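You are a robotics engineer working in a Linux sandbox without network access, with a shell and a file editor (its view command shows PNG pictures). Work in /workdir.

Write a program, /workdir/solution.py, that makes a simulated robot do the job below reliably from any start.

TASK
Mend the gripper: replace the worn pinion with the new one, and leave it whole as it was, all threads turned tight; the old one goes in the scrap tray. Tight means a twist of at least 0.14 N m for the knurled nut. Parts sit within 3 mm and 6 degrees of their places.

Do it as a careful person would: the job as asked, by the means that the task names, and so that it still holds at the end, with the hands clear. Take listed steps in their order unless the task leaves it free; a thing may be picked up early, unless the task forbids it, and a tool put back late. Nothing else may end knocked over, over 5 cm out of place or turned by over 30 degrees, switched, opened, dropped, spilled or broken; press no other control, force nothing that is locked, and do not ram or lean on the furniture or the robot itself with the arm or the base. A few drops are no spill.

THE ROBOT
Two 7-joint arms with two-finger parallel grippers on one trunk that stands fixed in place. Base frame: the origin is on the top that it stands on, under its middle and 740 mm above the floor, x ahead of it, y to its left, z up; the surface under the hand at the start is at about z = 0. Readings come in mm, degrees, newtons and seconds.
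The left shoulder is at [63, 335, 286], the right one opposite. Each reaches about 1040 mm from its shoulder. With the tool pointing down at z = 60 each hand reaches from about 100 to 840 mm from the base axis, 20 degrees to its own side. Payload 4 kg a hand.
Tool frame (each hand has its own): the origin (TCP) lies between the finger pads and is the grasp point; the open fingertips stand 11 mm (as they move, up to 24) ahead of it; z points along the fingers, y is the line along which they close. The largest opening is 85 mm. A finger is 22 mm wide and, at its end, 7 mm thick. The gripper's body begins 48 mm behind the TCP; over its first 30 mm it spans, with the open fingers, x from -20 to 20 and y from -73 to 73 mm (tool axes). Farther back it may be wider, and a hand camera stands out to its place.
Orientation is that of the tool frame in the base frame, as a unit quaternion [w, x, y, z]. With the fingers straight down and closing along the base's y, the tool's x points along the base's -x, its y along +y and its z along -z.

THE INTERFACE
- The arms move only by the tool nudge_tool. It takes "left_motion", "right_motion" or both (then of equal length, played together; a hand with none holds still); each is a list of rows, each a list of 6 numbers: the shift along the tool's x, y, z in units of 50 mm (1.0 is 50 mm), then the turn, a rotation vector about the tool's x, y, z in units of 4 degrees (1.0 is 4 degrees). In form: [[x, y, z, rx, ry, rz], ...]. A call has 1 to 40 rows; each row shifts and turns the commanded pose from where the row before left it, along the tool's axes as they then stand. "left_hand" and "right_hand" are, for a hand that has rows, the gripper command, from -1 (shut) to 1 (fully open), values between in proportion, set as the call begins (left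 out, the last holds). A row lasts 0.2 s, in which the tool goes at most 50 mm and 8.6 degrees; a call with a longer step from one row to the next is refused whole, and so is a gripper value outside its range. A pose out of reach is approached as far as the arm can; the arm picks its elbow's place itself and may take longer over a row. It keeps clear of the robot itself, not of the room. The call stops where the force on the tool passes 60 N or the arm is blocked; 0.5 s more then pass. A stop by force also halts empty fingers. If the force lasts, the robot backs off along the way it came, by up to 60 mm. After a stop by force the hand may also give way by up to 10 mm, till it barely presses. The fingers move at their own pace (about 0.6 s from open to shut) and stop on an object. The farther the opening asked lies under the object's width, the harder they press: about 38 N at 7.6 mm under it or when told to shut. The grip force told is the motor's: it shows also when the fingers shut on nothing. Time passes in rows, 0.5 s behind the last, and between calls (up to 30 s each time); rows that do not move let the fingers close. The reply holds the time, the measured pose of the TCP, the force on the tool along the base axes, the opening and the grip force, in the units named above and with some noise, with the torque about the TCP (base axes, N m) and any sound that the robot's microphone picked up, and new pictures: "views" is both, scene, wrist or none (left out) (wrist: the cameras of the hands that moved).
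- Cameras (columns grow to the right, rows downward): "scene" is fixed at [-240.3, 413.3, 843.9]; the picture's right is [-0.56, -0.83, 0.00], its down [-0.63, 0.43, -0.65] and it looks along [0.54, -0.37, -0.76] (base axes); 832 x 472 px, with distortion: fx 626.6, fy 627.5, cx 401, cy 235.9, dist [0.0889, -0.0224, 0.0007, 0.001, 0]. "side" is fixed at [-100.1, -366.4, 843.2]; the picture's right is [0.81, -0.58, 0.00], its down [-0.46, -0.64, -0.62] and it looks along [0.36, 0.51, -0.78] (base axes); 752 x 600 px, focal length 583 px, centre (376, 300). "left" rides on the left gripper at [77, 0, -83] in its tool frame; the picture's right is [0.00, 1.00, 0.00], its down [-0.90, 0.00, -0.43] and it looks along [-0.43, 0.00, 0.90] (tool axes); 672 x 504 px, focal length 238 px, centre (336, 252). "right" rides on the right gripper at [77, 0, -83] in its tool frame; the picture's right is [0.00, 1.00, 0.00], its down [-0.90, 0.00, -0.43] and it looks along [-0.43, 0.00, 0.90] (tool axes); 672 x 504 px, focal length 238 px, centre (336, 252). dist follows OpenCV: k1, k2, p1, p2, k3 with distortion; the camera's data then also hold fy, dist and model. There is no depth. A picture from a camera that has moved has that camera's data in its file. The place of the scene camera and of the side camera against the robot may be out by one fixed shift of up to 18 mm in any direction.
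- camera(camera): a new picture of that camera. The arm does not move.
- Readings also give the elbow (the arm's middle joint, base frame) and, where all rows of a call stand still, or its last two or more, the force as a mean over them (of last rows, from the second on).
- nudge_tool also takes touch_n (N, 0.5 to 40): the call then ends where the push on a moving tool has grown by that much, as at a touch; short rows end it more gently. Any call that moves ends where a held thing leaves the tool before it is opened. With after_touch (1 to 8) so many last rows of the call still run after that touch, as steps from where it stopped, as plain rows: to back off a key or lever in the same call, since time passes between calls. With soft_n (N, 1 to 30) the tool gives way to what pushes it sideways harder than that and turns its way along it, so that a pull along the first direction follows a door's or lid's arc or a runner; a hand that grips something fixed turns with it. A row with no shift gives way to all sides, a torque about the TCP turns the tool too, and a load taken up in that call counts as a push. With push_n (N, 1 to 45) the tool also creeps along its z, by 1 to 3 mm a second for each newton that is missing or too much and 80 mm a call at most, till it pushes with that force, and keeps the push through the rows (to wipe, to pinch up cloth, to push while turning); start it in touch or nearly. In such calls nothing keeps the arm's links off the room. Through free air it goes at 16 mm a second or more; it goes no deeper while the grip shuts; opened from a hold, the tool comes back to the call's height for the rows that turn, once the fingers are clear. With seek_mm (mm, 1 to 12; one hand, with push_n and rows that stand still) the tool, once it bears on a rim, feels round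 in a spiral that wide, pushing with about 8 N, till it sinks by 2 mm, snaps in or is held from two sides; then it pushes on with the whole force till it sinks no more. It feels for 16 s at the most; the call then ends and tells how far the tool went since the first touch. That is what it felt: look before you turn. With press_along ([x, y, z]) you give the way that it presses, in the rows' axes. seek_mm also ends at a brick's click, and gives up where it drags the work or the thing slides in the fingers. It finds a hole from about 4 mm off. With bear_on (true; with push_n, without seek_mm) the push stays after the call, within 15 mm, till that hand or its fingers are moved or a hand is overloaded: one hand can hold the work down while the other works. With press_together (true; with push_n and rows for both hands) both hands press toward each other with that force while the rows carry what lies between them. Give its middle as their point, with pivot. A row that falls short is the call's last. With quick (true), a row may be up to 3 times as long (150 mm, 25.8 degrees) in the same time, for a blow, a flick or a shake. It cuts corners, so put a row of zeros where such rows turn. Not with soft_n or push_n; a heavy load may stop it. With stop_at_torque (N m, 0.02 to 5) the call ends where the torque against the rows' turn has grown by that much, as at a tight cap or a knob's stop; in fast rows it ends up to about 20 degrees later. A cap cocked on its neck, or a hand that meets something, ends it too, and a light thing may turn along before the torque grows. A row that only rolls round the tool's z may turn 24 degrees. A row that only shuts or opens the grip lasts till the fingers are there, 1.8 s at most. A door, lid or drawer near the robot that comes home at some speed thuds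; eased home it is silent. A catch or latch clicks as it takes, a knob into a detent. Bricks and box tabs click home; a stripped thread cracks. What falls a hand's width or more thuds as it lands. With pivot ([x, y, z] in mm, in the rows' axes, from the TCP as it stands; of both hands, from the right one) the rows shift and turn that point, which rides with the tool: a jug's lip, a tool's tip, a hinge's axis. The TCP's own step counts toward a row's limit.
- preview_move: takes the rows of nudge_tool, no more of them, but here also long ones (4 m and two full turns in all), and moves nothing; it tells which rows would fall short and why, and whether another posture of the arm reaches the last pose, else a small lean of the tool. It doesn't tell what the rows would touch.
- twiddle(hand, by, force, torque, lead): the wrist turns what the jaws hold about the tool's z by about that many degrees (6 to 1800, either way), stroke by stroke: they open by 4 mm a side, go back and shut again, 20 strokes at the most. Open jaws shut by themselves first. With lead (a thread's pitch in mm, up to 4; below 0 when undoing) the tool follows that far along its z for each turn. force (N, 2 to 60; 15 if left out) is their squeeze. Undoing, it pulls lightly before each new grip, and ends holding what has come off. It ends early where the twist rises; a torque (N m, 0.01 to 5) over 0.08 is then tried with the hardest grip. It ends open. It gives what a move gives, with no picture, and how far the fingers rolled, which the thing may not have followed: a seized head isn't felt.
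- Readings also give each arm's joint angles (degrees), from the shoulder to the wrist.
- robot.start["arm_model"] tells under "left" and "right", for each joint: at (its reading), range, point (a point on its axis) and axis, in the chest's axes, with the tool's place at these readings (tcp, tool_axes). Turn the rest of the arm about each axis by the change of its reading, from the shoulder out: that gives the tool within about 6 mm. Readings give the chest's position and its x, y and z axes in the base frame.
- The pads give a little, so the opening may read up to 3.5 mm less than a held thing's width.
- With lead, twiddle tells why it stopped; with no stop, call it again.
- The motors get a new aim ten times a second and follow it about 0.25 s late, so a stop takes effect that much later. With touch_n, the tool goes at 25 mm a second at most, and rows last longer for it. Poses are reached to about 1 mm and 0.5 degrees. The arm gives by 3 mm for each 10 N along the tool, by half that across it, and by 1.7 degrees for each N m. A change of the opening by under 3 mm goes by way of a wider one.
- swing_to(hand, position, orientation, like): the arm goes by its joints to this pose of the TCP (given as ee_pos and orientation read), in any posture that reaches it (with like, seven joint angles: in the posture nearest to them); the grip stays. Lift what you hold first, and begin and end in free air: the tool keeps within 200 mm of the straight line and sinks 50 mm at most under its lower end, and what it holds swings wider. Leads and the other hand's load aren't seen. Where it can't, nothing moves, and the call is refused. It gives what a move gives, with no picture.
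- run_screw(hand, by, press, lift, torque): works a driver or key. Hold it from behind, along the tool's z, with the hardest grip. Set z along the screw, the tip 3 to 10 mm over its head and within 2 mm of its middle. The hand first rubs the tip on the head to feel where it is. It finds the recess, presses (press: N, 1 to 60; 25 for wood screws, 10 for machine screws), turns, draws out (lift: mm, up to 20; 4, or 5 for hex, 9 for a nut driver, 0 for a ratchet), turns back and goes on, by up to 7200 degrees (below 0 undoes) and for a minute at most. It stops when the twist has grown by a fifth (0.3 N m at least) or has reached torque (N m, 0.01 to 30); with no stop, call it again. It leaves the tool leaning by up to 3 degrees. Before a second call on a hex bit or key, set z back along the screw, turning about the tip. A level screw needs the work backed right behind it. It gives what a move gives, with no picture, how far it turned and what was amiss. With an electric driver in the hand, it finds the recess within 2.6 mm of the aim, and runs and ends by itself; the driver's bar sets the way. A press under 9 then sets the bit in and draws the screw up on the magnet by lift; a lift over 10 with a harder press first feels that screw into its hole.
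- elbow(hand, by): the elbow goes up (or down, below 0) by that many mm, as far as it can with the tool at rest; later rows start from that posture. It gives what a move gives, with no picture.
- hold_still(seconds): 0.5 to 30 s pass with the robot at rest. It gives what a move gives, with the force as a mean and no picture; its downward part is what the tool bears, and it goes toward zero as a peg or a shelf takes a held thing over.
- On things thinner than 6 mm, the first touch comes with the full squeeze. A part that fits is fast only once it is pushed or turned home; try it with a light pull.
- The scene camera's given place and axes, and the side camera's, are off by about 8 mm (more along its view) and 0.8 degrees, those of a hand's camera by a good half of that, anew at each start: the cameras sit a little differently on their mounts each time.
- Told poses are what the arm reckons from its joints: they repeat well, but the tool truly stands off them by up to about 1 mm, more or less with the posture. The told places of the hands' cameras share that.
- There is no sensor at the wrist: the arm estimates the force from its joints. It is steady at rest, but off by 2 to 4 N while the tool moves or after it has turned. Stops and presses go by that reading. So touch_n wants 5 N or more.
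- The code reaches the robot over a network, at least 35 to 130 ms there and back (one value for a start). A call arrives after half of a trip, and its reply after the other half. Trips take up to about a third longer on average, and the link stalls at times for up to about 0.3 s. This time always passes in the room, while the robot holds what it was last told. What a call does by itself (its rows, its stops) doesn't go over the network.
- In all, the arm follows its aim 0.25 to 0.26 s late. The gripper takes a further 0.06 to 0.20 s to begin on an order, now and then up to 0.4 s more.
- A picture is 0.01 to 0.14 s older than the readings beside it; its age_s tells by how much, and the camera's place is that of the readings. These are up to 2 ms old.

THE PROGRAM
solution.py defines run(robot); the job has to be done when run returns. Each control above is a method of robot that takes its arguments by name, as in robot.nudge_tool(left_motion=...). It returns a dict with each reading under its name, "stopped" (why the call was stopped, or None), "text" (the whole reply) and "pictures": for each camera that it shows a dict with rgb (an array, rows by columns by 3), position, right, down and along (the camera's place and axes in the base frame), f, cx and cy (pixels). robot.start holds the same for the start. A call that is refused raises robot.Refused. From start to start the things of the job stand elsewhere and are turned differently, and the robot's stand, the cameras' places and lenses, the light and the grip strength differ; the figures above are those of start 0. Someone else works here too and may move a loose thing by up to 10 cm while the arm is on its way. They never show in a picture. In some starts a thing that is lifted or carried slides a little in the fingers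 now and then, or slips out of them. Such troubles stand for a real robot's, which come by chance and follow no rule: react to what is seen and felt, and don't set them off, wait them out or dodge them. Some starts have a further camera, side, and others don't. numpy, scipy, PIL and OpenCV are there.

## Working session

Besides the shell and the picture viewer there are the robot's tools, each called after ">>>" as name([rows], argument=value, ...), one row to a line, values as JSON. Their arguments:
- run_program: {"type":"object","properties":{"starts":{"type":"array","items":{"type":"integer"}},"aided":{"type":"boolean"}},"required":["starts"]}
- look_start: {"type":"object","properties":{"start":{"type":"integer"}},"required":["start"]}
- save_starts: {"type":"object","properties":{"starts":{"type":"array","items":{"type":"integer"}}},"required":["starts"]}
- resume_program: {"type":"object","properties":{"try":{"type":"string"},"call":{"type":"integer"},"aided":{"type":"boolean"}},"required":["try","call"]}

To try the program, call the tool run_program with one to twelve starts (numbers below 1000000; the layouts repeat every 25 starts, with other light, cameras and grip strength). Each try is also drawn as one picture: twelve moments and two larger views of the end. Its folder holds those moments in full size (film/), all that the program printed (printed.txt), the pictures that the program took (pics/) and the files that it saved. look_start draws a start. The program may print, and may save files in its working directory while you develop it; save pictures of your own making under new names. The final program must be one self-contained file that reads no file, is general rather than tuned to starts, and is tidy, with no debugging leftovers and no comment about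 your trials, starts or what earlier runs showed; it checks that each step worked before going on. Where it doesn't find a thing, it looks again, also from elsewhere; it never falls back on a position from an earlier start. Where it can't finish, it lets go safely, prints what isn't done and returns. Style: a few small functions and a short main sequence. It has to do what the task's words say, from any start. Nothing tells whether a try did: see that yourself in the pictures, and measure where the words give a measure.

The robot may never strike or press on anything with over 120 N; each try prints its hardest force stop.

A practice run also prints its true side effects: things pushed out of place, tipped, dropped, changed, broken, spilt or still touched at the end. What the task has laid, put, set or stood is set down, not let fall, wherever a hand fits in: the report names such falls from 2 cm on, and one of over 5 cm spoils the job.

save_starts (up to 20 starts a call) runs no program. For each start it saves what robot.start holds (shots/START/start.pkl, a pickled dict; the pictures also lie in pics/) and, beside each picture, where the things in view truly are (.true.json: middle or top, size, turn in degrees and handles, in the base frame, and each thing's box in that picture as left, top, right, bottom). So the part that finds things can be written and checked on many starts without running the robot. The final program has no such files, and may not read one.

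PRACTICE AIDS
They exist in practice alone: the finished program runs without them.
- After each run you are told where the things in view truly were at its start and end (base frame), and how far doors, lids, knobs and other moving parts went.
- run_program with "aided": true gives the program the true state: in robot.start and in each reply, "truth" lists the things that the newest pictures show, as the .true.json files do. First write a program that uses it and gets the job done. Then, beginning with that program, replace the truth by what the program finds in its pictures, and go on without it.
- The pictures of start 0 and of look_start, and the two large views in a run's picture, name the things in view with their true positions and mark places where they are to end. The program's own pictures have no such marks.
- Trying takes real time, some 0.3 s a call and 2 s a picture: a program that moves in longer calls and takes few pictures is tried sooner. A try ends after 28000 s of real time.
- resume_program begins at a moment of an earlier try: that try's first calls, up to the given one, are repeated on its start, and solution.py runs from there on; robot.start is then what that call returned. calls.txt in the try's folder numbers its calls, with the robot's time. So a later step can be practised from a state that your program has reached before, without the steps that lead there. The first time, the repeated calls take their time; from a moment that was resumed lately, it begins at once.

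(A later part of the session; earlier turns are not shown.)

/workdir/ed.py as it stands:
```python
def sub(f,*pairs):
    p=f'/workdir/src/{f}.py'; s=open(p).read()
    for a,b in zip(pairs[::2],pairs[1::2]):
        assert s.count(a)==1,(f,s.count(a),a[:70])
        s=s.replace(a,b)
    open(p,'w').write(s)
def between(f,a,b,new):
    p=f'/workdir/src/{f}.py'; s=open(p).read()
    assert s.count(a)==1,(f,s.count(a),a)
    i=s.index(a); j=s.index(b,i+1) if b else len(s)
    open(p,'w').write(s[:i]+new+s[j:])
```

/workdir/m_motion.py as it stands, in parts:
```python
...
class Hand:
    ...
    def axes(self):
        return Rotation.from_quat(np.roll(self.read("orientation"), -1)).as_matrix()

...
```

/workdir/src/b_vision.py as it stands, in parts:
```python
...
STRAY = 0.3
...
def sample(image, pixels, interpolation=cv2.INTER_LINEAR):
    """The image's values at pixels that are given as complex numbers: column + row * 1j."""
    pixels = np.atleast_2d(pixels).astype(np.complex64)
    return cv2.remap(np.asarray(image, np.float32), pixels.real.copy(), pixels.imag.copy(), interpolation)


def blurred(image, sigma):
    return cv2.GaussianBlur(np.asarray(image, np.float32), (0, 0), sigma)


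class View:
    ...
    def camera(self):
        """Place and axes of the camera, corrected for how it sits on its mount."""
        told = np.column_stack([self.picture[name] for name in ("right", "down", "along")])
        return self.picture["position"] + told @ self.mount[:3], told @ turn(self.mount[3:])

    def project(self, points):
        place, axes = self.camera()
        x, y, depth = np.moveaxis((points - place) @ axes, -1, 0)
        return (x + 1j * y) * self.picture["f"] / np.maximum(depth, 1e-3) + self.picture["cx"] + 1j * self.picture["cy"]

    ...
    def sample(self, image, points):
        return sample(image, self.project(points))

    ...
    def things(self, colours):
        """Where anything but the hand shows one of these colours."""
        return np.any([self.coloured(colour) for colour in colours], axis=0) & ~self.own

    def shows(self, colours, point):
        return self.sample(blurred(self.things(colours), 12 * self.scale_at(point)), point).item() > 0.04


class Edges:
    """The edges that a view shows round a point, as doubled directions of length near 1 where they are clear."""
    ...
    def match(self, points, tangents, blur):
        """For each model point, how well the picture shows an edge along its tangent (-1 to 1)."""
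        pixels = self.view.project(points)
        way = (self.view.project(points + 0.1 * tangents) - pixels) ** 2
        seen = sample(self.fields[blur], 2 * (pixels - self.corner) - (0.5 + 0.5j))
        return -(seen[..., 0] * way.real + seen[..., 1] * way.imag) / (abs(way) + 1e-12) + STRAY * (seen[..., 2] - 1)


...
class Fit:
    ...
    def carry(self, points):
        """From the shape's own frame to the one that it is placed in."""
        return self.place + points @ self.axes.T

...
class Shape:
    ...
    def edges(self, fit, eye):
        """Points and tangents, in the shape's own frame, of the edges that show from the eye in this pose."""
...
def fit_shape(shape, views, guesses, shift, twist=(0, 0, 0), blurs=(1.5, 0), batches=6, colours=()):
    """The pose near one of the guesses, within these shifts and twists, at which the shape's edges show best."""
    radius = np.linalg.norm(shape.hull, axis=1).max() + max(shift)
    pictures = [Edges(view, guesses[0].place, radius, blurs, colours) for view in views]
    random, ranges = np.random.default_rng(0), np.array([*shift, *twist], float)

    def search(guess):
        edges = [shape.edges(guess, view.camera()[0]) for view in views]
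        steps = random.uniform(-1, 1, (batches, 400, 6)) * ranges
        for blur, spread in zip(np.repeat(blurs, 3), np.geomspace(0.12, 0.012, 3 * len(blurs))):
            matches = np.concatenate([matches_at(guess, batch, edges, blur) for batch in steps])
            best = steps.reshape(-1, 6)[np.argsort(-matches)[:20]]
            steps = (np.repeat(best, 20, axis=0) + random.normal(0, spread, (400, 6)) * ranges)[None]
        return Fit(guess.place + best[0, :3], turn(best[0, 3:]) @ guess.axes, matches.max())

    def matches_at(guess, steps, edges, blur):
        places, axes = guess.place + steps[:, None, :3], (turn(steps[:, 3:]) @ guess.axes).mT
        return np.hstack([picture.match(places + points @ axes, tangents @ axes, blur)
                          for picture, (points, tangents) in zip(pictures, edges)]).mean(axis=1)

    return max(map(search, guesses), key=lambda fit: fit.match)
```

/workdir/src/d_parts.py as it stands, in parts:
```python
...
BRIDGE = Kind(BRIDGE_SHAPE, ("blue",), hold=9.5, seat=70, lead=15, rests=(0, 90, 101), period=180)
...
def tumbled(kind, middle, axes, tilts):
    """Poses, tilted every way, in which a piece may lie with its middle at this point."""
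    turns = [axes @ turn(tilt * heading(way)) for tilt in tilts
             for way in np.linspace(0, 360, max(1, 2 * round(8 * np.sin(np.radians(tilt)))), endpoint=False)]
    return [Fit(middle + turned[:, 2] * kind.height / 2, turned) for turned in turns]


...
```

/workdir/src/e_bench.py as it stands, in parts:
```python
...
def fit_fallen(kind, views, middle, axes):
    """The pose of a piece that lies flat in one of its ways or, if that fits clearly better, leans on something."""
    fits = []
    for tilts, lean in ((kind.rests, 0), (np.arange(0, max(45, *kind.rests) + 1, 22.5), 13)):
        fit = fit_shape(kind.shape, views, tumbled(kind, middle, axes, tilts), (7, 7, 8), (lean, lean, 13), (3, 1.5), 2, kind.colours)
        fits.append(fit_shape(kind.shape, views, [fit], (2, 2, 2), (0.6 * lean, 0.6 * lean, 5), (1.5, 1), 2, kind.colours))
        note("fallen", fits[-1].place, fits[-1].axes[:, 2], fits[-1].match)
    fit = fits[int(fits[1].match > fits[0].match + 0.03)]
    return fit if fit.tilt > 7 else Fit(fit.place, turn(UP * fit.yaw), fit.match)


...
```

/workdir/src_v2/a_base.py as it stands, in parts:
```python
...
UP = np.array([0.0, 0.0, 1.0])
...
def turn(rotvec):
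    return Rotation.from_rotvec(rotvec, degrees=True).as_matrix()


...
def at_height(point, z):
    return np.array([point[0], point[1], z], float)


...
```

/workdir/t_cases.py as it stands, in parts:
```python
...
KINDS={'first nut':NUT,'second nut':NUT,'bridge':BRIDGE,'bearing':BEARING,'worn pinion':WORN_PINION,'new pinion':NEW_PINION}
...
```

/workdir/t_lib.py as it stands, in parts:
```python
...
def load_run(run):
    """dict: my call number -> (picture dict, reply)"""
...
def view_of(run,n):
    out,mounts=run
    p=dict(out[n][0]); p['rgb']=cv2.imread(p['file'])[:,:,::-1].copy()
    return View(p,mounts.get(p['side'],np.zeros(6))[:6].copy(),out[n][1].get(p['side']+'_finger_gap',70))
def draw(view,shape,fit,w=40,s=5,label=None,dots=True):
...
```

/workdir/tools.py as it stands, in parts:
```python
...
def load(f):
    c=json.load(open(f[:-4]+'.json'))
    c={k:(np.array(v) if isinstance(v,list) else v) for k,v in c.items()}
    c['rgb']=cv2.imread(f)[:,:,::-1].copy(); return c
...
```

```bash
cd /workdir; cat src/f_job.py src/dev.py x_inject.py
```

```text
# ---------------------------------------------------------------- taking and setting down

def seat_of(bench, piece):
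    return Fit(bench.housing.carry(np.array([piece.stud * STUD, 0, piece.kind.seat])), bench.housing.axes)


def is_mounted(bench, piece):
    """Whether the piece stands on its axle or stud, home or not."""
    seat = seat_of(bench, piece).place
    return piece.fit.tilt < 10 and apart(piece.fit.place, seat) < 3 and piece.fit.place[2] > seat[2] - 3


def working_yaw(bench):
    easy = bench.hands["right"].easy_yaw(bench.housing.place)
    return easy + min((wrap(bench.housing.yaw + slant - easy, 180) for slant in (-SLANT, SLANT)), key=abs)


def square_grasp(kind, place, yaw):
    return pose_at(place + UP * (FINGERTIP - kind.hold), yaw)


def upright_pitch(axis):
    """The pitch of the hand at which this direction of the tool frame points up; 0 if it runs from finger to finger."""
    return np.degrees(np.arctan2(axis[0], -axis[2])) * (abs(axis[1]) < 0.7)


def beyond_range(pitch):
    return abs(pitch - np.clip(pitch, *PITCH_RANGE))


def deepest_grip(piece, width, core, axes, floor):
    """Where the fingertips of a hand so turned cover most of the core's points, and how much they lack (0 to 3)."""
    tips = core.mean(axis=0) + np.mgrid[-12:13:2, 0:1, -5:10].reshape(3, -1).T @ axes.T
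    opened = tips[:, None] + (hand_points(width + PLAY)[0] - FINGERTIP * UP) @ axes.T
    blocked = (opened[..., 2] < np.maximum(floor(opened), piece.hull[:, 2].min() + 1.4)).any(axis=1)
    pads = [(x, side * (width / 2 + 1.5), z) for x in range(-11, 12, 2) for side in (-1, 1) for z in (0, -5, -10, -15)]
    pads = (tips[:, None] + pads @ axes.T - piece.fit.place) @ piece.fit.axes
    for margin in (-2, 2) if abs(axes[:, 1] @ piece.fit.axes[:, 2]) < 0.2 else ():
        blocked |= piece.kind.shape.holds(pads + margin * UP).any(axis=1)
    x, _, z = ((core - tips[:, None]) @ axes).T
    lacks = 3 - np.clip(np.minimum(11 - abs(x), -z), 0, 3).mean(axis=0) * ~blocked
    best = np.argmin(lacks + 0.02 * abs(x.mean(axis=0)) - 0.001 * z.mean(axis=0))
    return tips[best], lacks[best]


def grasps(bench, piece, width, core, yaws):
    """Poses that take a loose piece, with costs that favour a deep, square grip from which it can be stood up."""
    relief = ndimage.maximum_filter(bench.relief(), 2)
    for yaw, pitch in itertools.product(yaws, PITCHES):
        axes = tool_axes(pose_at(core[0], yaw, pitch))
        tip, lack = deepest_grip(piece, width, core, axes, lambda points: relief[bench.ground.cell(points)] + 1)
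        pose, axis = pose_at(tip - FINGERTIP * axes[:, 2], yaw, pitch), piece.fit.axes[:, 2] @ axes
        level = upright_pitch(axis)
        effort = 0.3 * abs(level) + beyond_range(level) + 30 * (beyond_range(level) > STEADY) + 100 * abs(axis[1])
        if lack < 2.5:
            yield pose, 5 * lack + effort + 25 * sum(np.abs(wrap(pose - miss)).max() < 25 for miss in piece.misses)


def close_on(bench, piece, pose, width):
    """Go down round the piece and grip it."""
    hand = bench.hand
    if hand.feel_to(pose[2], step=4, force=8) > pose[2] + 2.5:
        raise Mishap("the fingers met something on their way down")
    if not -4 < hand.set_gap(width - 9) - width < 1.7:
        raise Mishap("the fingers did not close on it")
    axes, bench.width = tool_axes(pose), width
    bench.grip = Fit((piece.fit.place - hand.read("ee_pos")) @ axes, axes.T @ piece.fit.axes)
    bench.grip.place[1] -= bench.grip.carry(-UP * piece.kind.height / 2)[1]  # the fingers centre it


def is_held(bench):
    hand = bench.hand
    return bench.load and hand.read("finger_force") > 5 and -4 < hand.read("finger_gap") - bench.width < 2.2


def check_grip(bench):
    if not is_held(bench):
        raise Mishap("it is no longer in the fingers")


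def lift(bench, piece, by):
    """Raise the gripped piece slowly and make sure that it came along."""
    bench.load, piece.seated = piece, False
    goal = bench.hand.aim[2] + by
    if bench.hand.feel_to(goal, step=4, force=15) < goal - 3:
        bench.load = None
        raise Mishap("it is stuck")
    check_grip(bench)


def let_go(bench):
    """Open the fingers a little and draw them up."""
    hand, bench.load = bench.hand, None
    hand.set_gap(max(hand.read("finger_gap") + 10, 26))
    hand.move([raised(hand.aim, min(45, max(0, 330 - hand.aim[2])))], step=15)


def take_out(bench, piece):
    """Lift a piece off the axle or the studs."""
    pose = bench.hand.unwound(square_grasp(piece.kind, piece.fit.place, working_yaw(bench)))
    if not bench.travel(pose, piece.kind.width + 9, hover=piece.kind.hold + 12):
        raise Trouble("the housing is out of reach")
    close_on(bench, piece, pose, piece.kind.width)
    lift(bench, piece, piece.kind.lead + 6)


def pick_up(bench, piece):
    ways = [(handle[0], *zip(*options)) for handle in piece.handles() if (options := list(grasps(bench, piece, *handle)))]
    for width, poses, costs in sorted(ways, key=lambda way: min(way[2])):
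        for hand in bench.hands_for(piece.middle):
            bench.use(hand)
            pose = bench.reach(poses, width + PLAY, hover=26, costs=np.array(costs), target=piece)
            if pose is not None:
                piece.misses.append(pose)
                close_on(bench, piece, pose, width)
                lift(bench, piece, 20)
                return piece.misses.clear()
    raise Mishap("the hands cannot get at it")


def take(bench, piece):
    """Get a piece into the hand, off the housing or from wherever it lies."""
    if not piece.seated:
        locate(bench, piece)
    if is_mounted(bench, piece):
        bench.use(bench.hands["right"])
        (unscrew if piece.kind is NUT else take_out)(bench, piece)
    else:
        pick_up(bench, piece)


def take_squarely(bench, piece):
    """Get a piece into the right hand, upright and from straight above; if need be, stand it somewhere better first."""
    for _ in range(5):
        take(bench, piece)
        if bench.hand.side == "right" and abs(bench.hand.aim[4]) < 3 and piece.fit.tilt < 1:
            return
        put_aside(bench)
    raise Mishap("it does not stand up")


def held_at(bench):
    pose = bench.hand.pose()
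    return Fit(pose[:3] + tool_axes(pose) @ bench.grip.place, tool_axes(pose) @ bench.grip.axes)


def placings(bench, point, leans):
    """Poses that set the piece in the hand on the point: upright, or else on its side and handy for the next grasp."""
    yaws, pitch = YAWS, upright_pitch(bench.grip.axes[:, 2])
    if beyond_range(pitch) > STEADY:
        next_grasps = [pose_at(point + 28 * UP, yaw, np.clip(pitch, *PITCH_RANGE)) for yaw in YAWS]
        yaws = [pose[3] for pose in bench.ranked(bench.hand, next_grasps, 36)[:6]] or YAWS
        pitch -= np.copysign(90, pitch)
    poses = np.array([pose_at(point, yaw, np.clip(pitch, *PITCH_RANGE) + lean) for yaw in yaws for lean in leans])
    hull, fingers = (points @ tool_axes(poses).mT for points in
                     (bench.grip.carry(bench.load.kind.shape.hull), hand_points(bench.width)[0]))
    poses[:, :3] -= np.c_[hull[..., :2].mean(axis=1), np.hstack([hull, fingers])[..., 2].min(axis=1)]
    return poses


def set_down(bench, points, leans=(0,)):
    """Set the piece in the hand on the first of these points that it reaches."""
    hand, piece = bench.hand, bench.load
    for point in points:
        pose = bench.reach(placings(bench, point, leans), hover=18)
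        if pose is not None:
            break
    else:
        raise Mishap("there is no place to set it down")
    check_grip(bench)
    if hand.feel_to(pose[2] - 6, force=5) > pose[2] + 2:  # an early stop may be the arm's own friction
        hand.feel_to(pose[2] - 6, force=5)
    note("set_down", piece.name, point, hand.aim[2] - pose[2])
    if hand.aim[2] > pose[2] + 10:
        bench.ground.bare[apart(bench.ground.points, point) < 20] = False
        raise Mishap("something is in the way")
    piece.fit = Fit(point + UP * piece.kind.height, turn(UP * held_at(bench).yaw))
    let_go(bench)
    if not seen_at(bench, piece, piece.fit, within=5):
        locate(bench, piece)


def free_spots(bench, radius):
    """Bare places on the mat that the right hand reaches well, the roomiest and nearest to the housing first."""
    points, heights = bench.ground.points, bench.heights()
    room = ndimage.distance_transform_edt(heights == 0) * Ground.CELL
    headroom = ndimage.distance_transform_edt(heights < 100) * Ground.CELL
    headroom = np.minimum(headroom, apart(points, bench.hands["left"].base) - 70)
    stretch = apart(points, bench.hands["right"].base)
    merit = (np.minimum(room - radius, 35) + 0.3 * np.minimum(headroom, 110) + 0.2 * np.minimum(points[..., 0], 120)
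             - 0.05 * apart(points, bench.housing.place))
    merit[(room < radius + 5) | (stretch < 280) | (stretch > 620)] = -np.inf
    for _ in range(20):
        spot = points[np.unravel_index(np.argmax(merit), merit.shape)]
        if np.isfinite(merit.max()):
            yield spot
        merit[apart(points, spot) < 50] = -np.inf


def put_aside(bench):
    set_down(bench, free_spots(bench, bench.load.kind.radius))


def free_hand(bench):
    """After a mishap: set down what the hand still holds, or keep in mind where it was lost, and draw back."""
    for _ in range(2):
        with contextlib.suppress(Mishap):
            if is_held(bench):
                return put_aside(bench)
    if is_held(bench):
        bench.hand.feel_to(FINGERTIP)
    if bench.load:
        lost, piece = held_at(bench), bench.load
        below = bench.heights(without=piece)[bench.ground.cell(lost.place)]
        z = piece.kind.height + 0.6 * below * (below > Ground.CLUTTER)
        piece.fit = Fit(at_height(lost.place, z), turn(UP * lost.yaw))
    let_go(bench)


# ---------------------------------------------------------------- fitting and screwing

def slide_on(bench, piece, yaw, short=0.0):
    """Lower the piece in the hand on to its axle or stud, to `short` above its seat; returns how far it stays off that."""
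    hand, seat, hover = bench.hand, seat_of(bench, piece), piece.kind.lead - short + 6
    pose = hand.unwound(pose_at(seat.place + short * UP, yaw))
    pose[:3] -= tool_axes(pose) @ bench.grip.place
    if not bench.travel(pose, hover=hover):
        raise Trouble("the housing is out of reach")
    check_grip(bench)
    note("in_hand", seen_at(bench, piece, held_at(bench), 3))
    hand.feel_to(pose[2] - 3)
    note("slide_on", piece.name, pose, hand.aim[2] - pose[2])
    if hand.aim[2] > pose[2] + 1.5:
        hand.play([STILL] * 3, push_n=7, seek_mm=3)
        hand.aim = hand.pose()
    for twist in (7, -7, 14) if piece.kind is NEW_PINION else ():
        if 6 < hand.aim[2] - pose[2] < 14:  # its teeth stand on those of the racks
            hand.move([raised(hand.aim, 3), raised(pose, 14) + [0, 0, 0, twist, 0, 0]])
            hand.feel_to(pose[2] - 3)
    check_grip(bench)
    if hand.aim[2] > pose[2] + min(piece.kind.lead / 3, 5):
        hand.move([raised(hand.aim, pose[2] + hover + 4 - hand.aim[2])], step=5)
        raise Mishap("it does not go on")
    piece.fit = seat
    return hand.aim[2] - pose[2]


def confirm_seated(bench, piece, in_doubt=False):
    seat = seat_of(bench, piece)
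    if in_doubt or not seen_at(bench, piece, seat, within=1.6):
        locate(bench, piece)
        if np.abs(piece.fit.place - seat.place).max() > 2.2 or piece.fit.tilt > 6:
            raise Mishap("it does not sit home")
    piece.fit, piece.seated = seat, True


def stroke(hand, by, squeeze):
    """Grip the nut and roll the wrist."""
    if abs(hand.set_gap(NUT.width - squeeze) - NUT.width) > 3:
        raise Mishap("it is not between the fingers")
    hand.move([hand.aim + [0, 0, 0, by, 0, 0]])


def wind_back(hand, pose):
    hand.set_gap(NUT.width + 8)
    hand.move([hand.aim + [0, 0, 0, pose[3] - hand.aim[3], 0, 0], pose])


def comes_free(hand):
    """Pull a little at the gripped nut: the arm gives if the thread still holds."""
    start, aim = hand.read("ee_pos")[2], hand.aim
    hand.play(rows_between(aim, raised(aim, 5), 1.7) + [STILL])
    hand.aim = raised(aim, 5)
    note("pull", hand.read("ee_pos")[2] - start, hand.read("force"))
    if hand.read("ee_pos")[2] > start + 3:
        return True
    hand.move([aim])
    return False


def unscrew(bench, nut):
    """Turn a nut off its stud, stroke by stroke, and lift it."""
    hand, undone = bench.hand, np.clip(nut.fit.place[2] - NUT.seat, 0, THREAD)
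    pose = square_grasp(NUT, nut.fit.place, hand.easy_yaw(nut.fit.place))
    if not bench.travel(pose, NUT.width + 10, hover=NUT.hold + 10):
        raise Trouble("the housing is out of reach")
    pose[3] -= STROKE / 2
    hand.move([raised(pose, NUT.hold + 10)])
    close_on(bench, nut, pose, NUT.width)
    for turns in undone + np.arange(1, 16) * STROKE / 360:
        stroke(hand, STROKE, 9)
        if turns > THREAD and comes_free(hand):
            return lift(bench, nut, 10)
        wind_back(hand, raised(pose, min(turns, THREAD) - undone))
    raise Mishap("it does not come off")


def run_down(hand, seat):
    """Turn the nut that has been set on its stud down with a light grip, then tighten it."""
    start = square_grasp(NUT, seat.place + (THREAD - 0.3) * UP, hand.easy_yaw(seat.place) + STROKE / 2)
    hand.move([raised(start, -1.2) - [0, 0, 0, STROKE / 2, 0, 0]])
    stroke(hand, -STROKE / 2, 9)
    for turns in (np.arange(8) + 0.5) * STROKE / 360:
        wind_back(hand, raised(start, -turns))
        stroke(hand, -STROKE, 4)
    wind_back(hand, square_grasp(NUT, seat.place + UP, hand.easy_yaw(seat.place)))
    for _ in range(2):
        hand.reply = hand.robot.twiddle(hand=hand.side, by=900, lead=1.0, torque=TIGHTENING)
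        hand.aim = hand.pose()
        if "torque" in (hand.reply["stopped"] or ""):
            return
    raise Mishap("it does not come tight")


# ---------------------------------------------------------------- the job

def fetch(bench, piece):
    """Find the spare part, and bring it near if it is not well within the right hand's reach."""
    locate(bench, piece)
    if bench.hand.side == "left" or apart(piece.fit.place, bench.hands["right"].base) > 620:
        pick_up(bench, piece)
        put_aside(bench)


def take_off(bench, piece):
    """Park a piece on the mat, unless it has already come to lie there."""
    if not piece.seated:
        locate(bench, piece)
    if bench.heights(without=piece)[bench.ground.cell(piece.middle)] > 0:
        take(bench, piece)
        put_aside(bench)


def scrap(bench, piece):
    tray = find_tray(bench)
    take_squarely(bench, piece)
    outward = heading(bearing_of(tray - bench.hand.base))
    set_down(bench, [at_height(tray, 4) + 18 * outward], leans=(0, -7, -14, -21))
    around = at_height(piece.middle, 4) + 18 * np.array([heading(yaw) for yaw in YAWS])
    view = bench.views[-1]
    note("in_tray", [view.sample(view.coloured(colour), around).mean() for colour in ("mat", "red")])
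    if view.sample(view.coloured("mat"), around).mean() > 0.15 or apart(piece.middle, tray) > 60:
        raise Mishap("it is not in the tray")


def fit_in(bench, piece):
    """Put a piece on the axle, its teeth or holes in line, and see that it is home."""
    take_squarely(bench, piece)
    yaw = working_yaw(bench)
    if piece.kind.period:
        lead = held_at(bench).yaw - bench.hand.pose()[3]
        ideal = yaw if piece.kind is NEW_PINION else bench.hand.easy_yaw(bench.housing.place)
        yaw = ideal + wrap(bench.housing.yaw - lead - ideal, piece.kind.period)
    left_over = slide_on(bench, piece, yaw)
    let_go(bench)
    confirm_seated(bench, piece, in_doubt=left_over > 1.8)


def screw_on(bench, nut):
    take_squarely(bench, nut)
    seat = seat_of(bench, nut)
    slide_on(bench, nut, bench.hand.easy_yaw(seat.place), short=THREAD - 0.3)
    bench.load = None
    run_down(bench.hand, seat)
    let_go(bench)
    confirm_seated(bench, nut)


def persist(bench, step, piece):
    """Do a step; after a mishap, look where the piece is now and begin the step again."""
    for _ in range(8):
        try:
            return step(bench, piece)
        except (Mishap, bench.robot.Refused) as mishap:
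            print(f"The {piece.name}: {mishap}.")
            note("MISHAP", piece.name, mishap)
            piece.seated = False
            with contextlib.suppress(Mishap, bench.robot.Refused):
                free_hand(bench)
    raise Trouble(f"the {piece.name} gives trouble again and again")


def run(robot):
    bench = Bench(robot)
    nuts = [Piece("first nut", NUT, stud=-1), Piece("second nut", NUT, stud=1)]
    bridge, bearing = Piece("bridge", BRIDGE), Piece("bearing", BEARING)
    worn, new = Piece("worn pinion", WORN_PINION), Piece("new pinion", NEW_PINION)
    bench.pieces = [*nuts, bridge, bearing, worn, new]
    steps = [(fetch, new), *((take_off, piece) for piece in (*nuts, bridge, bearing)), (scrap, worn),
             *((fit_in, piece) for piece in (new, bearing, bridge)), *((screw_on, nut) for nut in nuts)]
    try:
        survey(bench)
        for piece in (*nuts, bridge, bearing, worn):
            piece.fit, piece.seated = seat_of(bench, piece), True
        while steps:
            persist(bench, *steps[0])
            steps.pop(0)
    except (Trouble, robot.Refused) as trouble:
        undone = ", ".join(f"{step.__name__.replace('_', ' ')} the {piece.name}" for step, piece in steps)
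        print(f"Stopped, because {trouble}. Not done: {undone}.")
        with contextlib.suppress(Trouble, robot.Refused):
            free_hand(bench)
    with contextlib.suppress(Trouble, robot.Refused):
        bench.travel(bench.hand.home())


# ======== development wrapper (not part of the final program) ========
import pickle as _pickle, time as _time, traceback as _tb
_trace = open('trace.txt', 'w')
_log = []
def note(*a):
    _trace.write('   # ' + ' '.join(str(np.round(x, 2).tolist()) if isinstance(x, (np.ndarray, float, np.floating)) else str(x) for x in a) + '\n'); _trace.flush()
class _Spy:
    def __init__(self, robot):
        self._r = robot; self.start = robot.start; self.Refused = robot.Refused; self._n = 0; self._t0 = _time.time(); self._late = False; self._seen = {}; self.last = robot.start; self.truth = []
    def __getattr__(self, name):
        f = getattr(self._r, name)
        def call(**k):
            self._n += 1
            if _time.time() - self._t0 > 4500 and not self._late:
                self._late = True; raise KeyError('WATCHDOG')
            side = k.get('hand') or k.get('camera') or ('left' if 'left_motion' in k else 'right')
            try:
                r = f(**k)
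            except self.Refused as e:
                _trace.write(f'{self._n} {name} REFUSED {e}\n'); raise
            opts = {a: (round(b, 2) if isinstance(b, float) else b) for a, b in k.items() if not a.endswith('motion') and a not in ('hand', 'camera', 'orientation', 'like')}
            s = f"{self._n} {name[:5]} {side[0]}{len(k.get(side + '_motion', []))} {opts or ''} "
            if name == 'preview_move':
                s += r['text'][:150].replace('\n', ' ')
            elif f'{side}_ee_pos' in r:
                self.last = r
                ax = Rotation.from_quat(np.roll(r[f'{side}_orientation'], -1)).as_matrix()
                e = Rotation.from_matrix(ax * [-1, 1, -1]).as_euler('ZYX', degrees=True)
                s += f"t{r['clock']} {r[side + '_ee_pos']} {np.round(e, 1).tolist()} F{r[side + '_force']} Mz{r[side + '_moment'][2]} g{r[side + '_finger_gap']}/{r[side + '_finger_force']} J{np.round(r[side + '_joint angles']).astype(int).tolist()}"
                if r.get('stopped'): s += ' STOP ' + r['stopped'][:110]
                s += ' '.join(' !' + l[:160] for l in r['text'].split('\n') if l and not l.startswith(('left', 'right', 'chest', 'clock', 'stopped', 'pic')))
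                for t in r.get('truth', []):
                    if 'centre' in t and t['name'] in ('pinion', 'worn pinion', 'ball bearing', 'bearing bridge', 'knurled nut') and r[side + '_finger_force'] > 4:
                        rel = ax.T @ (np.array(t['centre']) - r[side + '_ee_pos'])
                        if np.linalg.norm(rel - [0, 0, 22]) < 12: s += f" <{t['name']} rel{np.round(rel, 1).tolist()} tilt{t['tilt']}>"
            if r.get('truth'): self.truth = r['truth']
            _log.append((self._n, name, k, {a: b for a, b in r.items() if a != 'pictures'}, {c: {a: b for a, b in p.items() if a != 'rgb'} for c, p in r.get('pictures', {}).items()}))
            _trace.write(s.replace(', ', ',') + '\n'); _trace.flush()
            return r
        return call
_run = run
def run(robot):
    t0 = _time.time(); spy = _Spy(robot)
    try:
        (experiment if 'experiment' in globals() else _run)(spy)
    except Exception:
        print(_tb.format_exc()[-900:])
    import resource; print('real', round(_time.time() - t0), 'sim', spy.last['clock'], 'calls', spy._n, 'MB', resource.getrusage(resource.RUSAGE_SELF).ru_maxrss // 1024)
    _pickle.dump(_log, open('log.pkl', 'wb'))
_NAMES = {'first nut': 'knurled nut', 'second nut': 'knurled nut', 'nut': 'knurled nut', 'bridge': 'bearing bridge', 'bearing': 'ball bearing', 'worn pinion': 'worn pinion', 'new pinion': 'pinion'}
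def truth_of(bench, piece, fit):
    ts = [t for t in bench.robot.truth if t['name'] == _NAMES[piece.name] and 'centre' in t]
    if not ts: return ''
    t = min(ts, key=lambda t: apart(t['centre'], fit.place))
    return f"TRUE {t['centre']} yaw {t['yaw']} tilt {t['tilt']}"
def restore(robot, run, fitted=()):
    """Rebuild the bench's state for a resumed try."""
    import json, re
    robot.start = dict(robot.start)
    robot.start.setdefault('arm_model', {s: {'point': [[60, y * 330, -128.3], [63, y * 334.5, 0]]} for s, y in (('left', 1), ('right', -1))})
    bench = Bench(robot)
    line = [l for l in open(f'/workdir/runs/{run}/trace.txt') if '# calibration' in l][0]
    c = np.array(json.loads(line[line.index('['):line.index(']') + 1]))
    bench.hand.mount[:] = c[:6]; bench.hand.calibrated = True
    bench.housing = Fit(at_height(c[6:8], 0), turn(UP * c[8]))
    bench.hand.move([raised(bench.hand.aim, max(0, 325 - bench.hand.aim[2]))])
    things = {}
    for l in LOOKOUTS[:3]:
        bench.look_out(*l)
        for t in robot.truth:
            if 'centre' in t: things[t['name'], tuple(np.round(np.array(t['centre'][:2]) / 8))] = t
    kinds = {'nut': NUT, 'bridge': BRIDGE, 'bearing': BEARING, 'worn pinion': WORN_PINION, 'new pinion': NEW_PINION}
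    for name, kind in kinds.items():
        for (n, _), t in things.items():
            if n == _NAMES[name]:
                fit = Fit(np.array(t['centre']) + UP * kind.height / 2, turn(UP * (t['yaw'] + 90)))
                bench.pieces.append(Piece(name, kind, (-1, 1)[len(bench.pieces) % 2] * (kind is NUT), fit, t['centre'][2] > 30))
    return bench
def true_place(bench, piece, near):
    ts = [t for t in bench.robot.truth if t['name'] == _NAMES[piece.name] and 'centre' in t]
    return min(ts, key=lambda t: apart(t['centre'], near)) if ts else None

# ---- fault injection (development only): let the load go in mid-carry; spoil the tooth phase
_B = []
_init = Bench.__init__
def _new_init(self, robot):
    _init(self, robot); _B.append(self)
    _B.append(np.random.default_rng(int(robot.start['pictures']['right']['rgb'].sum()) + SALT))
Bench.__init__ = _new_init
SALT, DROPS, CHANCE = 0, 3, 0.3
_dropped = []
_move = Hand.move
def _new_move(self, path, gap=None, step=35.0):
    bench, rng = _B
    if bench.load and len(path) > 3 and len(_dropped) < DROPS and rng.random() < CHANCE and bench.load.name not in _dropped:
        near = [i for i, p in enumerate(path) if apart(p, bench.housing.place) < 70]
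        k = rng.choice(near) if near and rng.random() < 0.75 else rng.integers(len(path))
        part = list(path[:k + 1]); part[-1] = part[-1] + np.r_[rng.uniform(-8, 8, 2), 0, 0, 0, 0]
        _move(self, part, gap, step)
        _dropped.append(bench.load.name)
        note('INJECT', bench.load.name, self.aim[:3], (self.aim[:3] - bench.housing.place) @ bench.housing.axes)
        self.set_gap(bench.width + 5)
        rest = list(path[k + 1:k + 3])
        if rest: _move(self, rest, gap, step)
        raise Mishap('dropped on purpose')
    return _move(self, path, gap, step)
Hand.move = _new_move
_tooth = tooth_yaw
def tooth_yaw(views, place):
    off = _B[1].choice([0, 8, 15, -10, 12]); note('PHASE', off)
    return _tooth(views, place) + off
```

```bash
cd /workdir; cat t_fallen.py t_lib.py t_cases.py t_mask.py; diff src_v2/b_vision.py src/b_vision.py
```

```text
from t_cases import *
import t_lib
from multiprocessing import Pool
cs=pickle.load(open('cases.pkl','rb')); runs={}
def one(c):
    cv2.setNumThreads(1)
    run=runs.setdefault(c['run'],None) or load_run(c['run']); runs[c['run']]=run
    kind=KINDS[c['piece']]; views=[view_of(run,n) for n in c['ns']]
    views=[v for v in views[:-1] if v.shows(kind.colours,np.array(c['guess']))]+views[-1:]
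    cal=run[1]['right']; H=Fit(at_height(cal[6:8],0),turn(UP*cal[8]))
    yaw=c['yaw'] if kind is not BRIDGE or not c['true'] else c['true']['yaw']+96
    t0=time.time(); f=fit_fallen(kind,views,np.array(c['blob']),turn(UP*yaw))
    hull=f.carry(kind.shape.hull); x,y,_=np.abs((hull-H.place)@H.axes).T; rel=np.zeros(len(hull))
    for hx,hy,inner,top in HOUSING_BLOCKS[:3]: rel[(x<hx)&(y<hy)]=top
    mid=f.carry(-UP*kind.height/2); t=c['true']
    return f"{c['run'][2:].replace('_start','/')} {c['ns'][0]} {c['piece'].split()[-1][:4]}{'w' if 'worn' in c['piece'] else ''} s{c['strength']:.2f} old{max(c['old']):.2f} new{f.match:.2f} tilt{f.tilt:.0f} gap{(hull[:,2]-rel).min():.0f} "+(f"TRUE z{t['centre'][2]:.0f} t{t['tilt']} err{np.linalg.norm(mid-t['centre']):.1f}" if t else 'false')
if __name__=='__main__':
    sel=[c for c in cs if eval(sys.argv[1])]
    with Pool(2) as p:
        for s in p.imap(one,sel): print(s,flush=True)
import pickle,time,sys,glob,os,re,json
for _f in ('a_base','b_vision','c_motion','d_parts','e_bench','f_job'): exec(open(f'/workdir/src/{_f}.py').read())
from mont import mont
np.set_printoptions(suppress=True,linewidth=160,precision=2)
def note(*a): pass
def load_run(run):
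    """dict: my call number -> (picture dict, reply)"""
    d=f'/workdir/runs/{run}'
    log=pickle.load(open(d+'/log.pkl','rb'))
    fs=[f for f in sorted(glob.glob(d+'/pics/*.png'),key=lambda f:int(os.path.basename(f).split('_')[0])) if not os.path.basename(f).startswith('000')]
    calls=[(n,r,p) for n,name,k,r,p in log if p]
    fs=fs[len(fs)-len(calls):]
    out={}
    for (n,r,p),f in zip(calls,fs):
        side=list(p)[0]; out[n]=(dict(p[side],file=f,side=side),r)
    mounts={}
    side='right'
    for l in open(d+'/trace.txt'):
        m=re.match(r'\d+ \w+ ([lr])',l)
        if m: side={'l':'left','r':'right'}[m.group(1)]
        if '# calibration' in l: mounts[side]=np.array(json.loads(l[l.index('['):l.index(']')+1]))
    return out,mounts
def view_of(run,n):
    out,mounts=run
    p=dict(out[n][0]); p['rgb']=cv2.imread(p['file'])[:,:,::-1].copy()
    return View(p,mounts.get(p['side'],np.zeros(6))[:6].copy(),out[n][1].get(p['side']+'_finger_gap',70))
def draw(view,shape,fit,w=40,s=5,label=None,dots=True):
    c=view.project(fit.place); u,v=int(c.real),int(c.imag)
    im=cv2.resize(cv2.getRectSubPix(np.clip(view.rgb*1.4,0,255).astype(np.uint8)[:,:,::-1].copy(),(2*w+1,2*w+1),(u,v)),None,fx=s,fy=s,interpolation=cv2.INTER_CUBIC)
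    if dots:
        p,t=shape.edges(fit,view.camera()[0])
        for q in view.project(fit.place+p@fit.axes.T):
            cv2.circle(im,(int(round((q.real-u+w+.5)*s-.5)),int(round((q.imag-v+w+.5)*s-.5))),1,(255,0,255),-1)
    if label: cv2.putText(im,str(label),(4,16),0,0.5,(0,255,255),1)
    return im
"""collect the measure() calls that went on to fit_fallen"""
from t_lib import *
KINDS={'first nut':NUT,'second nut':NUT,'bridge':BRIDGE,'bearing':BEARING,'worn pinion':WORN_PINION,'new pinion':NEW_PINION}
NAMES={'first nut':'knurled nut','second nut':'knurled nut','bridge':'bearing bridge','bearing':'ball bearing','worn pinion':'worn pinion','new pinion':'pinion'}
def collect(name):
    run=load_run(name); cams=[]; out=[]; blob=None; fallen=[]
    for l in open(f'runs/{name}/trace.txt'):
        m=re.match(r'(\d+) camer',l)
        if m: cams.append(int(m[1]))
        if '# upright' in l: k=len(cams)-2; blob=None; fallen=[]
        if '# blob' in l: m=re.search(r'(\[.*\]) (\S+)',l); blob=(eval(m[1]),float(m[2]))
        if '# fallen' in l: fallen.append(float(l.split()[-1]))
        m=re.search(r'# locate (.*?) (\[.*?\]) (\[.*?\]) (\S+)',l)
        if m and blob and fallen:
            ns=cams[k:]; ts=[t for n in ns for t in run[0][n][1].get('truth',[]) if t['name']==NAMES[m[1]] and 'centre' in t and np.linalg.norm(np.array(t['centre'])-blob[0])<32]
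            out.append(dict(run=name,piece=m[1],ns=ns,guess=eval(m[2]),yaw=float(m[4]),blob=blob[0],strength=blob[1],old=fallen,true=ts[-1] if ts else None)); blob=None
    return out
if __name__=='__main__':
    cs=[c for r in sorted(os.listdir('runs')) if r[:3] in('019','020') for c in collect(r)]
    seen=[];keep=[]
    for c in cs:
        key=str((c['run'],c['piece'],c['true'] and (tuple(np.round(np.array(c['true']['centre'])/8)),round(c['true']['tilt']/10)) or tuple(np.round(np.array(c['blob'])/30))))
        if seen.count(key)<(2 if c['true'] else 1): keep.append(c)
        seen.append(key)
    pickle.dump(keep,open('cases.pkl','wb')); print(len(cs),len(keep),sum(bool(c['true']) for c in keep))
from t_cases import *
cs=pickle.load(open('cases.pkl','rb')); rows=[]
for r,n in [('020_start23',420),('020_start22',324),('019_start18',265),('020_start21',252),('020_start22',262)]:
    c=[c for c in cs if c['run']==r and c['ns'][0]==n][0]; run=load_run(r); kind=KINDS[c['piece']]; ims=[]
    for k in c['ns'][-3:]:
        v=view_of(run,k); f=Fit(np.array(c['true']['centre']),np.eye(3))
        ims.append(draw(v,None,f,w=35,s=3,dots=False,label=k))
        v.rgb=np.dstack([v.things(kind.colours)*180.]*3).astype(np.float32); ims.append(draw(v,None,f,w=35,s=3,dots=False))
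    rows.append(np.hstack(ims))
cv2.imwrite('v/m.png',np.vstack(rows))
3a4
> STRAY = 0.3
72c73
<     def __init__(self, view, point, radius, blurs):
---
>     def __init__(self, view, point, radius, blurs, colours):
76c77,78
<         image = blurred(sample(np.log(view.rgb + 20), self.corner + steps + 1j * steps[:, None], cv2.INTER_CUBIC), 1.2)
---
>         window = self.corner + steps + 1j * steps[:, None]
>         image = blurred(sample(np.log(view.rgb + 20), window, cv2.INTER_CUBIC), 1.2)
81c83,85
<         self.fields = {blur: blurred(edges, 2 * blur) * math.hypot(1, blur / 0.7) if blur else edges for blur in blurs}
---
>         near = np.clip(4 * blurred(sample(view.things(colours) | view.own, window), 4), 0, 1) if colours else np.ones(window.shape)
>         self.fields = {blur: np.dstack([blurred(edges * near[..., None], max(2 * blur, 0.1)) * math.hypot(1, blur / 0.7), near])
>                        for blur in blurs}
88c92
<         return -(seen[..., 0] * way.real + seen[..., 1] * way.imag) / (abs(way) + 1e-12)
---
>         return -(seen[..., 0] * way.real + seen[..., 1] * way.imag) / (abs(way) + 1e-12) + STRAY * (seen[..., 2] - 1)
92c96
<     """The spot that all views show best as a blob of these colours, or None."""
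---
>     """The spot that all views show best as a blob of these colours, and its strength: 1.3 for a lone full one."""
99c103
<     return spots[strength.argmax()] if strength.max() > 0.25 else None
---
>     return spots[strength.argmax()], strength.max()
162c166
< def fit_shape(shape, views, guesses, shift, twist=(0, 0, 0), blurs=(1.5, 0), batches=6):
---
> def fit_shape(shape, views, guesses, shift, twist=(0, 0, 0), blurs=(1.5, 0), batches=6, colours=()):
165c169
<     pictures = [Edges(view, guesses[0].place, radius, blurs) for view in views]
---
>     pictures = [Edges(view, guesses[0].place, radius, blurs, colours) for view in views]
```

```bash
cd /workdir; cat > t_dbg.py <<'E'
from t_cases import *
cs=pickle.load(open('cases.pkl','rb'))
for i,c in enumerate(cs):
    t=c['true']
    if t: print(i,c['run'],c['ns'],c['piece'],'s%.2f'%c['strength'],c['old'],'z%.0f'%t['centre'][2],t['tilt'])
print(cs[0]['true'])
E
python t_dbg.py
```

```text
1 019_start18 [231, 234, 237] worn pinion s1.20 [0.19, 0.22] z44 89
3 019_start18 [265, 268, 271] worn pinion s1.07 [0.22, 0.22] z44 89
7 020_start10 [122, 125, 128] first nut s0.93 [0.34, 0.34] z11 90
9 020_start12 [259, 262, 265] bridge s0.41 [0.13, 0.17] z53 91
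10 020_start12 [268, 271, 274] bridge s0.48 [0.15, 0.21] z53 91
11 020_start21 [167, 170, 173] bridge s0.75 [0.25, 0.28] z18 19
12 020_start21 [230, 233, 236] new pinion s0.86 [0.3, 0.28] z12 116
13 020_start21 [252, 255, 258] new pinion s0.98 [0.29, 0.25] z14 90
14 020_start21 [261, 264, 267] new pinion s0.94 [0.31, 0.31] z14 90
15 020_start21 [816, 819, 822] new pinion s0.98 [0.3, 0.3] z14 90
16 020_start21 [825, 828, 831] new pinion s0.93 [0.3, 0.3] z14 90
23 020_start22 [262, 265, 268] second nut s0.95 [0.37, 0.37] z11 90
24 020_start22 [324, 327, 330] worn pinion s1.15 [0.17, 0.2] z41 121
27 020_start22 [406, 409, 412] worn pinion s1.14 [0.2, 0.21] z41 121
28 020_start22 [429, 433, 436] worn pinion s0.97 [0.32, 0.24] z14 90
29 020_start22 [440, 443, 446] worn pinion s0.94 [0.33, 0.27] z14 90
30 020_start22 [498, 501, 504] worn pinion s1.02 [0.34, 0.35] z12 116
32 020_start22 [700, 703, 707] first nut s0.77 [0.29, 0.31] z10 79
33 020_start22 [718, 721, 725] first nut s0.67 [0.28, 0.34] z10 78
34 020_start22 [728, 732, 735] first nut s0.79 [0.34, 0.34] z10 78
35 020_start22 [820, 823, 827] second nut s0.93 [0.36, 0.36] z10 78
36 020_start23 [100, 103, 106] first nut s0.79 [0.34, 0.34] z10 79
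37 020_start23 [203, 206, 209] bridge s0.52 [0.12, 0.16] z53 92
38 020_start23 [219, 222, 225, 228] bridge s0.64 [0.11, 0.16] z53 92
40 020_start23 [286, 289, 292] bridge s0.50 [0.1, 0.14] z55 47
41 020_start23 [295, 298, 301, 304, 307] bridge s0.68 [0.2, 0.5] z55 47
42 020_start23 [420, 423, 426] new pinion s0.89 [0.15, 0.1] z41 124
43 020_start23 [429, 432, 435] new pinion s0.93 [0.15, 0.2] z41 124
44 020_start24 [184, 187, 190] bridge s0.70 [0.39, 0.41] z9 0
48 020_start4 [236, 239, 242] worn pinion s0.94 [0.32, 0.33] z12 116
49 020_start4 [258, 262, 265] worn pinion s1.04 [0.32, 0.33] z14 90
50 020_start4 [268, 271, 274] worn pinion s1.00 [0.4, 0.4] z14 90
53 020_start4 [433, 436, 439] first nut s0.95 [0.29, 0.33] z11 90
54 020_start7 [176, 179, 182] bridge s0.77 [0.13, 0.47] z55 57
55 020_start7 [185, 188, 191] bridge s0.77 [0.17, 0.39] z55 57
56 020_start7 [224, 227, 230] bridge s0.82 [0.31, 0.39] z51 24
57 020_start7 [233, 236, 239] bridge s0.82 [0.31, 0.52] z51 24
58 020_start7 [330, 333, 336] bearing s0.48 [0.25, 0.35] z38 154
None
```

```bash
cd /workdir; cat > t_dbg.py <<'E'
from t_cases import *
cs=pickle.load(open('cases.pkl','rb'))
c=cs[49]; print(c['true'])
run=load_run(c['run']); kind=KINDS[c['piece']]; views=[view_of(run,n) for n in c['ns']]
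t0=time.time()
f=fit_shape(kind.shape,views,tumbled(kind,np.array(c['blob']),np.eye(3),kind.rests),(7,7,8),(0,0,13),(3,1.5),2)
print(f.match,f.tilt,f.place,time.time()-t0)
for v in views:
    p,t=kind.shape.edges(f,v.camera()[0])
    for col in ((),kind.colours):
        e=Edges(v,f.place,30,(1.5,),col)
        px=v.project(f.carry(p)); seen=sample(e.fields[1.5],2*(px-e.corner)-(0.5+0.5j))
        print(col,e.match(f.carry(p),t@f.axes.T,1.5).mean(),seen[...,2].mean(),e.fields[1.5].dtype,e.fields[1.5].shape)
E
python t_dbg.py
```

```text
{'name': 'worn pinion', 'centre': [253.0, 220.0, 14.0], 'size': [28.0, 28.0, 22.0], 'yaw': 161.0, 'tilt': 90, 'foot_top_z': [-5.0, 33.0]}
0.3394923414041772 89.99999999999999 [256.02 230.21  14.43] 8.515559196472168
() 0.3283491458377994 1.0 float64 (320, 320, 3)
('brown',) 0.056541040516612205 0.5795587 float32 (320, 320, 3)
() 0.3648397074221793 1.0 float64 (304, 304, 3)
('brown',) 0.0889716108484114 0.6021513 float32 (304, 304, 3)
() 0.3177237168302627 1.0 float64 (312, 312, 3)
('brown',) 0.08910060789796038 0.6079483 float32 (312, 312, 3)
```

```bash
cd /workdir; cat > t_dbg.py <<'E'
from t_cases import *
cs=pickle.load(open('cases.pkl','rb')); rows=[]
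for i in (49,13,1,42):
    c=cs[i]; t=c['true']
    run=load_run(c['run']); kind=KINDS[c['piece']]; views=[view_of(run,n) for n in c['ns']]
    f=fit_shape(kind.shape,views,tumbled(kind,np.array(t['centre']),np.eye(3),[t['tilt']]),(3,3,3),(0,0,13),(3,1.5),1)
    ims=[]
    for v in views:
        ims.append(draw(v,kind.shape,f,w=35,s=3,label=f'{f.match:.2f}'))
        v.rgb=np.dstack([v.things(kind.colours)*180.]*3).astype(np.float32); ims.append(draw(v,kind.shape,f,w=35,s=3))
    rows.append(np.hstack(ims))
cv2.imwrite('v/m.png',np.vstack(rows))
E
python t_dbg.py
```

```text
(no output)
```

View /workdir/v/m.png

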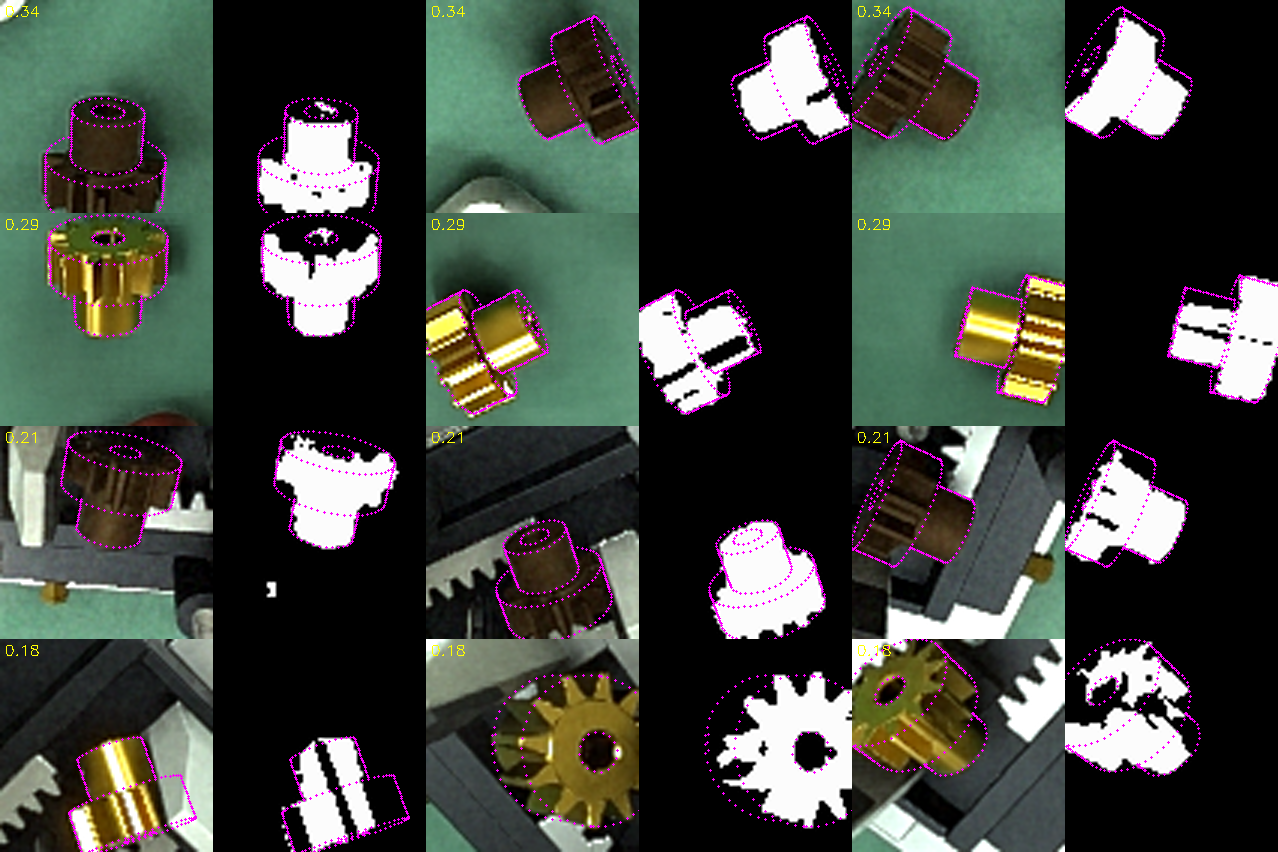

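```bash
cd /workdir; cat > t_dbg.py <<'E'
from t_cases import *
cs=pickle.load(open('cases.pkl','rb')); rows=[]
c=cs[49]; t=c['true']
run=load_run(c['run']); kind=KINDS[c['piece']]; views=[view_of(run,n) for n in c['ns']]
e=Edges(views[0],np.array(t['centre']),30,(1.5,),kind.colours)
F=e.fields[1.5]; print(F[...,2].max(), views[0].things(kind.colours).dtype)
cv2.imwrite('v/m.png',np.hstack([F[...,2]*255,np.hypot(F[...,0],F[...,1])*200]))
E
python t_dbg.py
```

```text
1.0 bool[ WARN:0@0.544] global loadsave.cpp:1063 imwrite_ Unsupported depth image for selected encoder is fallbacked to CV_8U.
```

View /workdir/v/m.png

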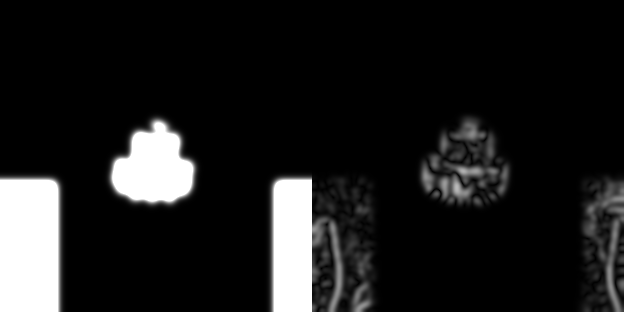

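```bash
cd /workdir; cat > e8.py <<'E'
from ed import *
sub('b_vision',
'STRAY = 0.3\n','',
'def __init__(self, view, point, radius, blurs, colours):','def __init__(self, view, point, radius, blurs):',
'''        window = self.corner + steps + 1j * steps[:, None]
        image = blurred(sample(np.log(view.rgb + 20), window, cv2.INTER_CUBIC), 1.2)
''','''        image = blurred(sample(np.log(view.rgb + 20), self.corner + steps + 1j * steps[:, None], cv2.INTER_CUBIC), 1.2)
''',
'''        near = np.clip(4 * blurred(sample(view.things(colours) | view.own, window), 4), 0, 1) if colours else np.ones(window.shape)
        self.fields = {blur: np.dstack([blurred(edges * near[..., None], max(2 * blur, 0.1)) * math.hypot(1, blur / 0.7), near])
                       for blur in blurs}
''','''        self.fields = {blur: blurred(edges, 2 * blur) * math.hypot(1, blur / 0.7) if blur else edges for blur in blurs}
''',
' + STRAY * (seen[..., 2] - 1)','',
'blurs=(1.5, 0), batches=6, colours=()):','blurs=(1.5, 0), batches=6, merit=lambda fit: fit.match):',
'radius, blurs, colours) for view','radius, blurs) for view',
'key=lambda fit: fit.match)','key=merit)')
sub('e_bench','(3, 1.5), 2, kind.colours)','(3, 1.5), 2)','(1.5, 1), 2, kind.colours)','(1.5, 1), 2)')
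E
python e8.py; cat > t_cands.py <<'E'
from t_cases import *
from multiprocessing import Pool
cs=pickle.load(open('cases.pkl','rb'))
def views_of(c):
    run=load_run(c['run']); kind=KINDS[c['piece']]; views=[view_of(run,n) for n in c['ns']]
    cal=run[1]['right']
    return kind,[v for v in views[:-1] if v.shows(kind.colours,np.array(c['guess']))]+views[-1:],Fit(at_height(cal[6:8],0),turn(UP*cal[8]))
def one(c):
    cv2.setNumThreads(1)
    kind,views,H=views_of(c)
    yaw=c['yaw'] if kind is not BRIDGE or not c['true'] else c['true']['yaw']+96
    out=[]
    for tilts, lean in ((kind.rests, 0), (np.arange(0, max(45, *kind.rests) + 1, 22.5), 13)):
        got=[]
        def merit(f): got.append((f.place,f.axes,f.match)); return f.match
        fit_shape(kind.shape, views, tumbled(kind, np.array(c['blob']), turn(UP*yaw), tilts), (7, 7, 8), (lean, lean, 13), (3, 1.5), 2, merit)
        out.append(got)
    return out
if __name__=='__main__':
    with Pool(2) as p: pickle.dump(p.map(one,cs,1),open('cands.pkl','wb'))
E
nohup python t_cands.py > t_cands.log 2>&1 &
```

```text
(no output)
```

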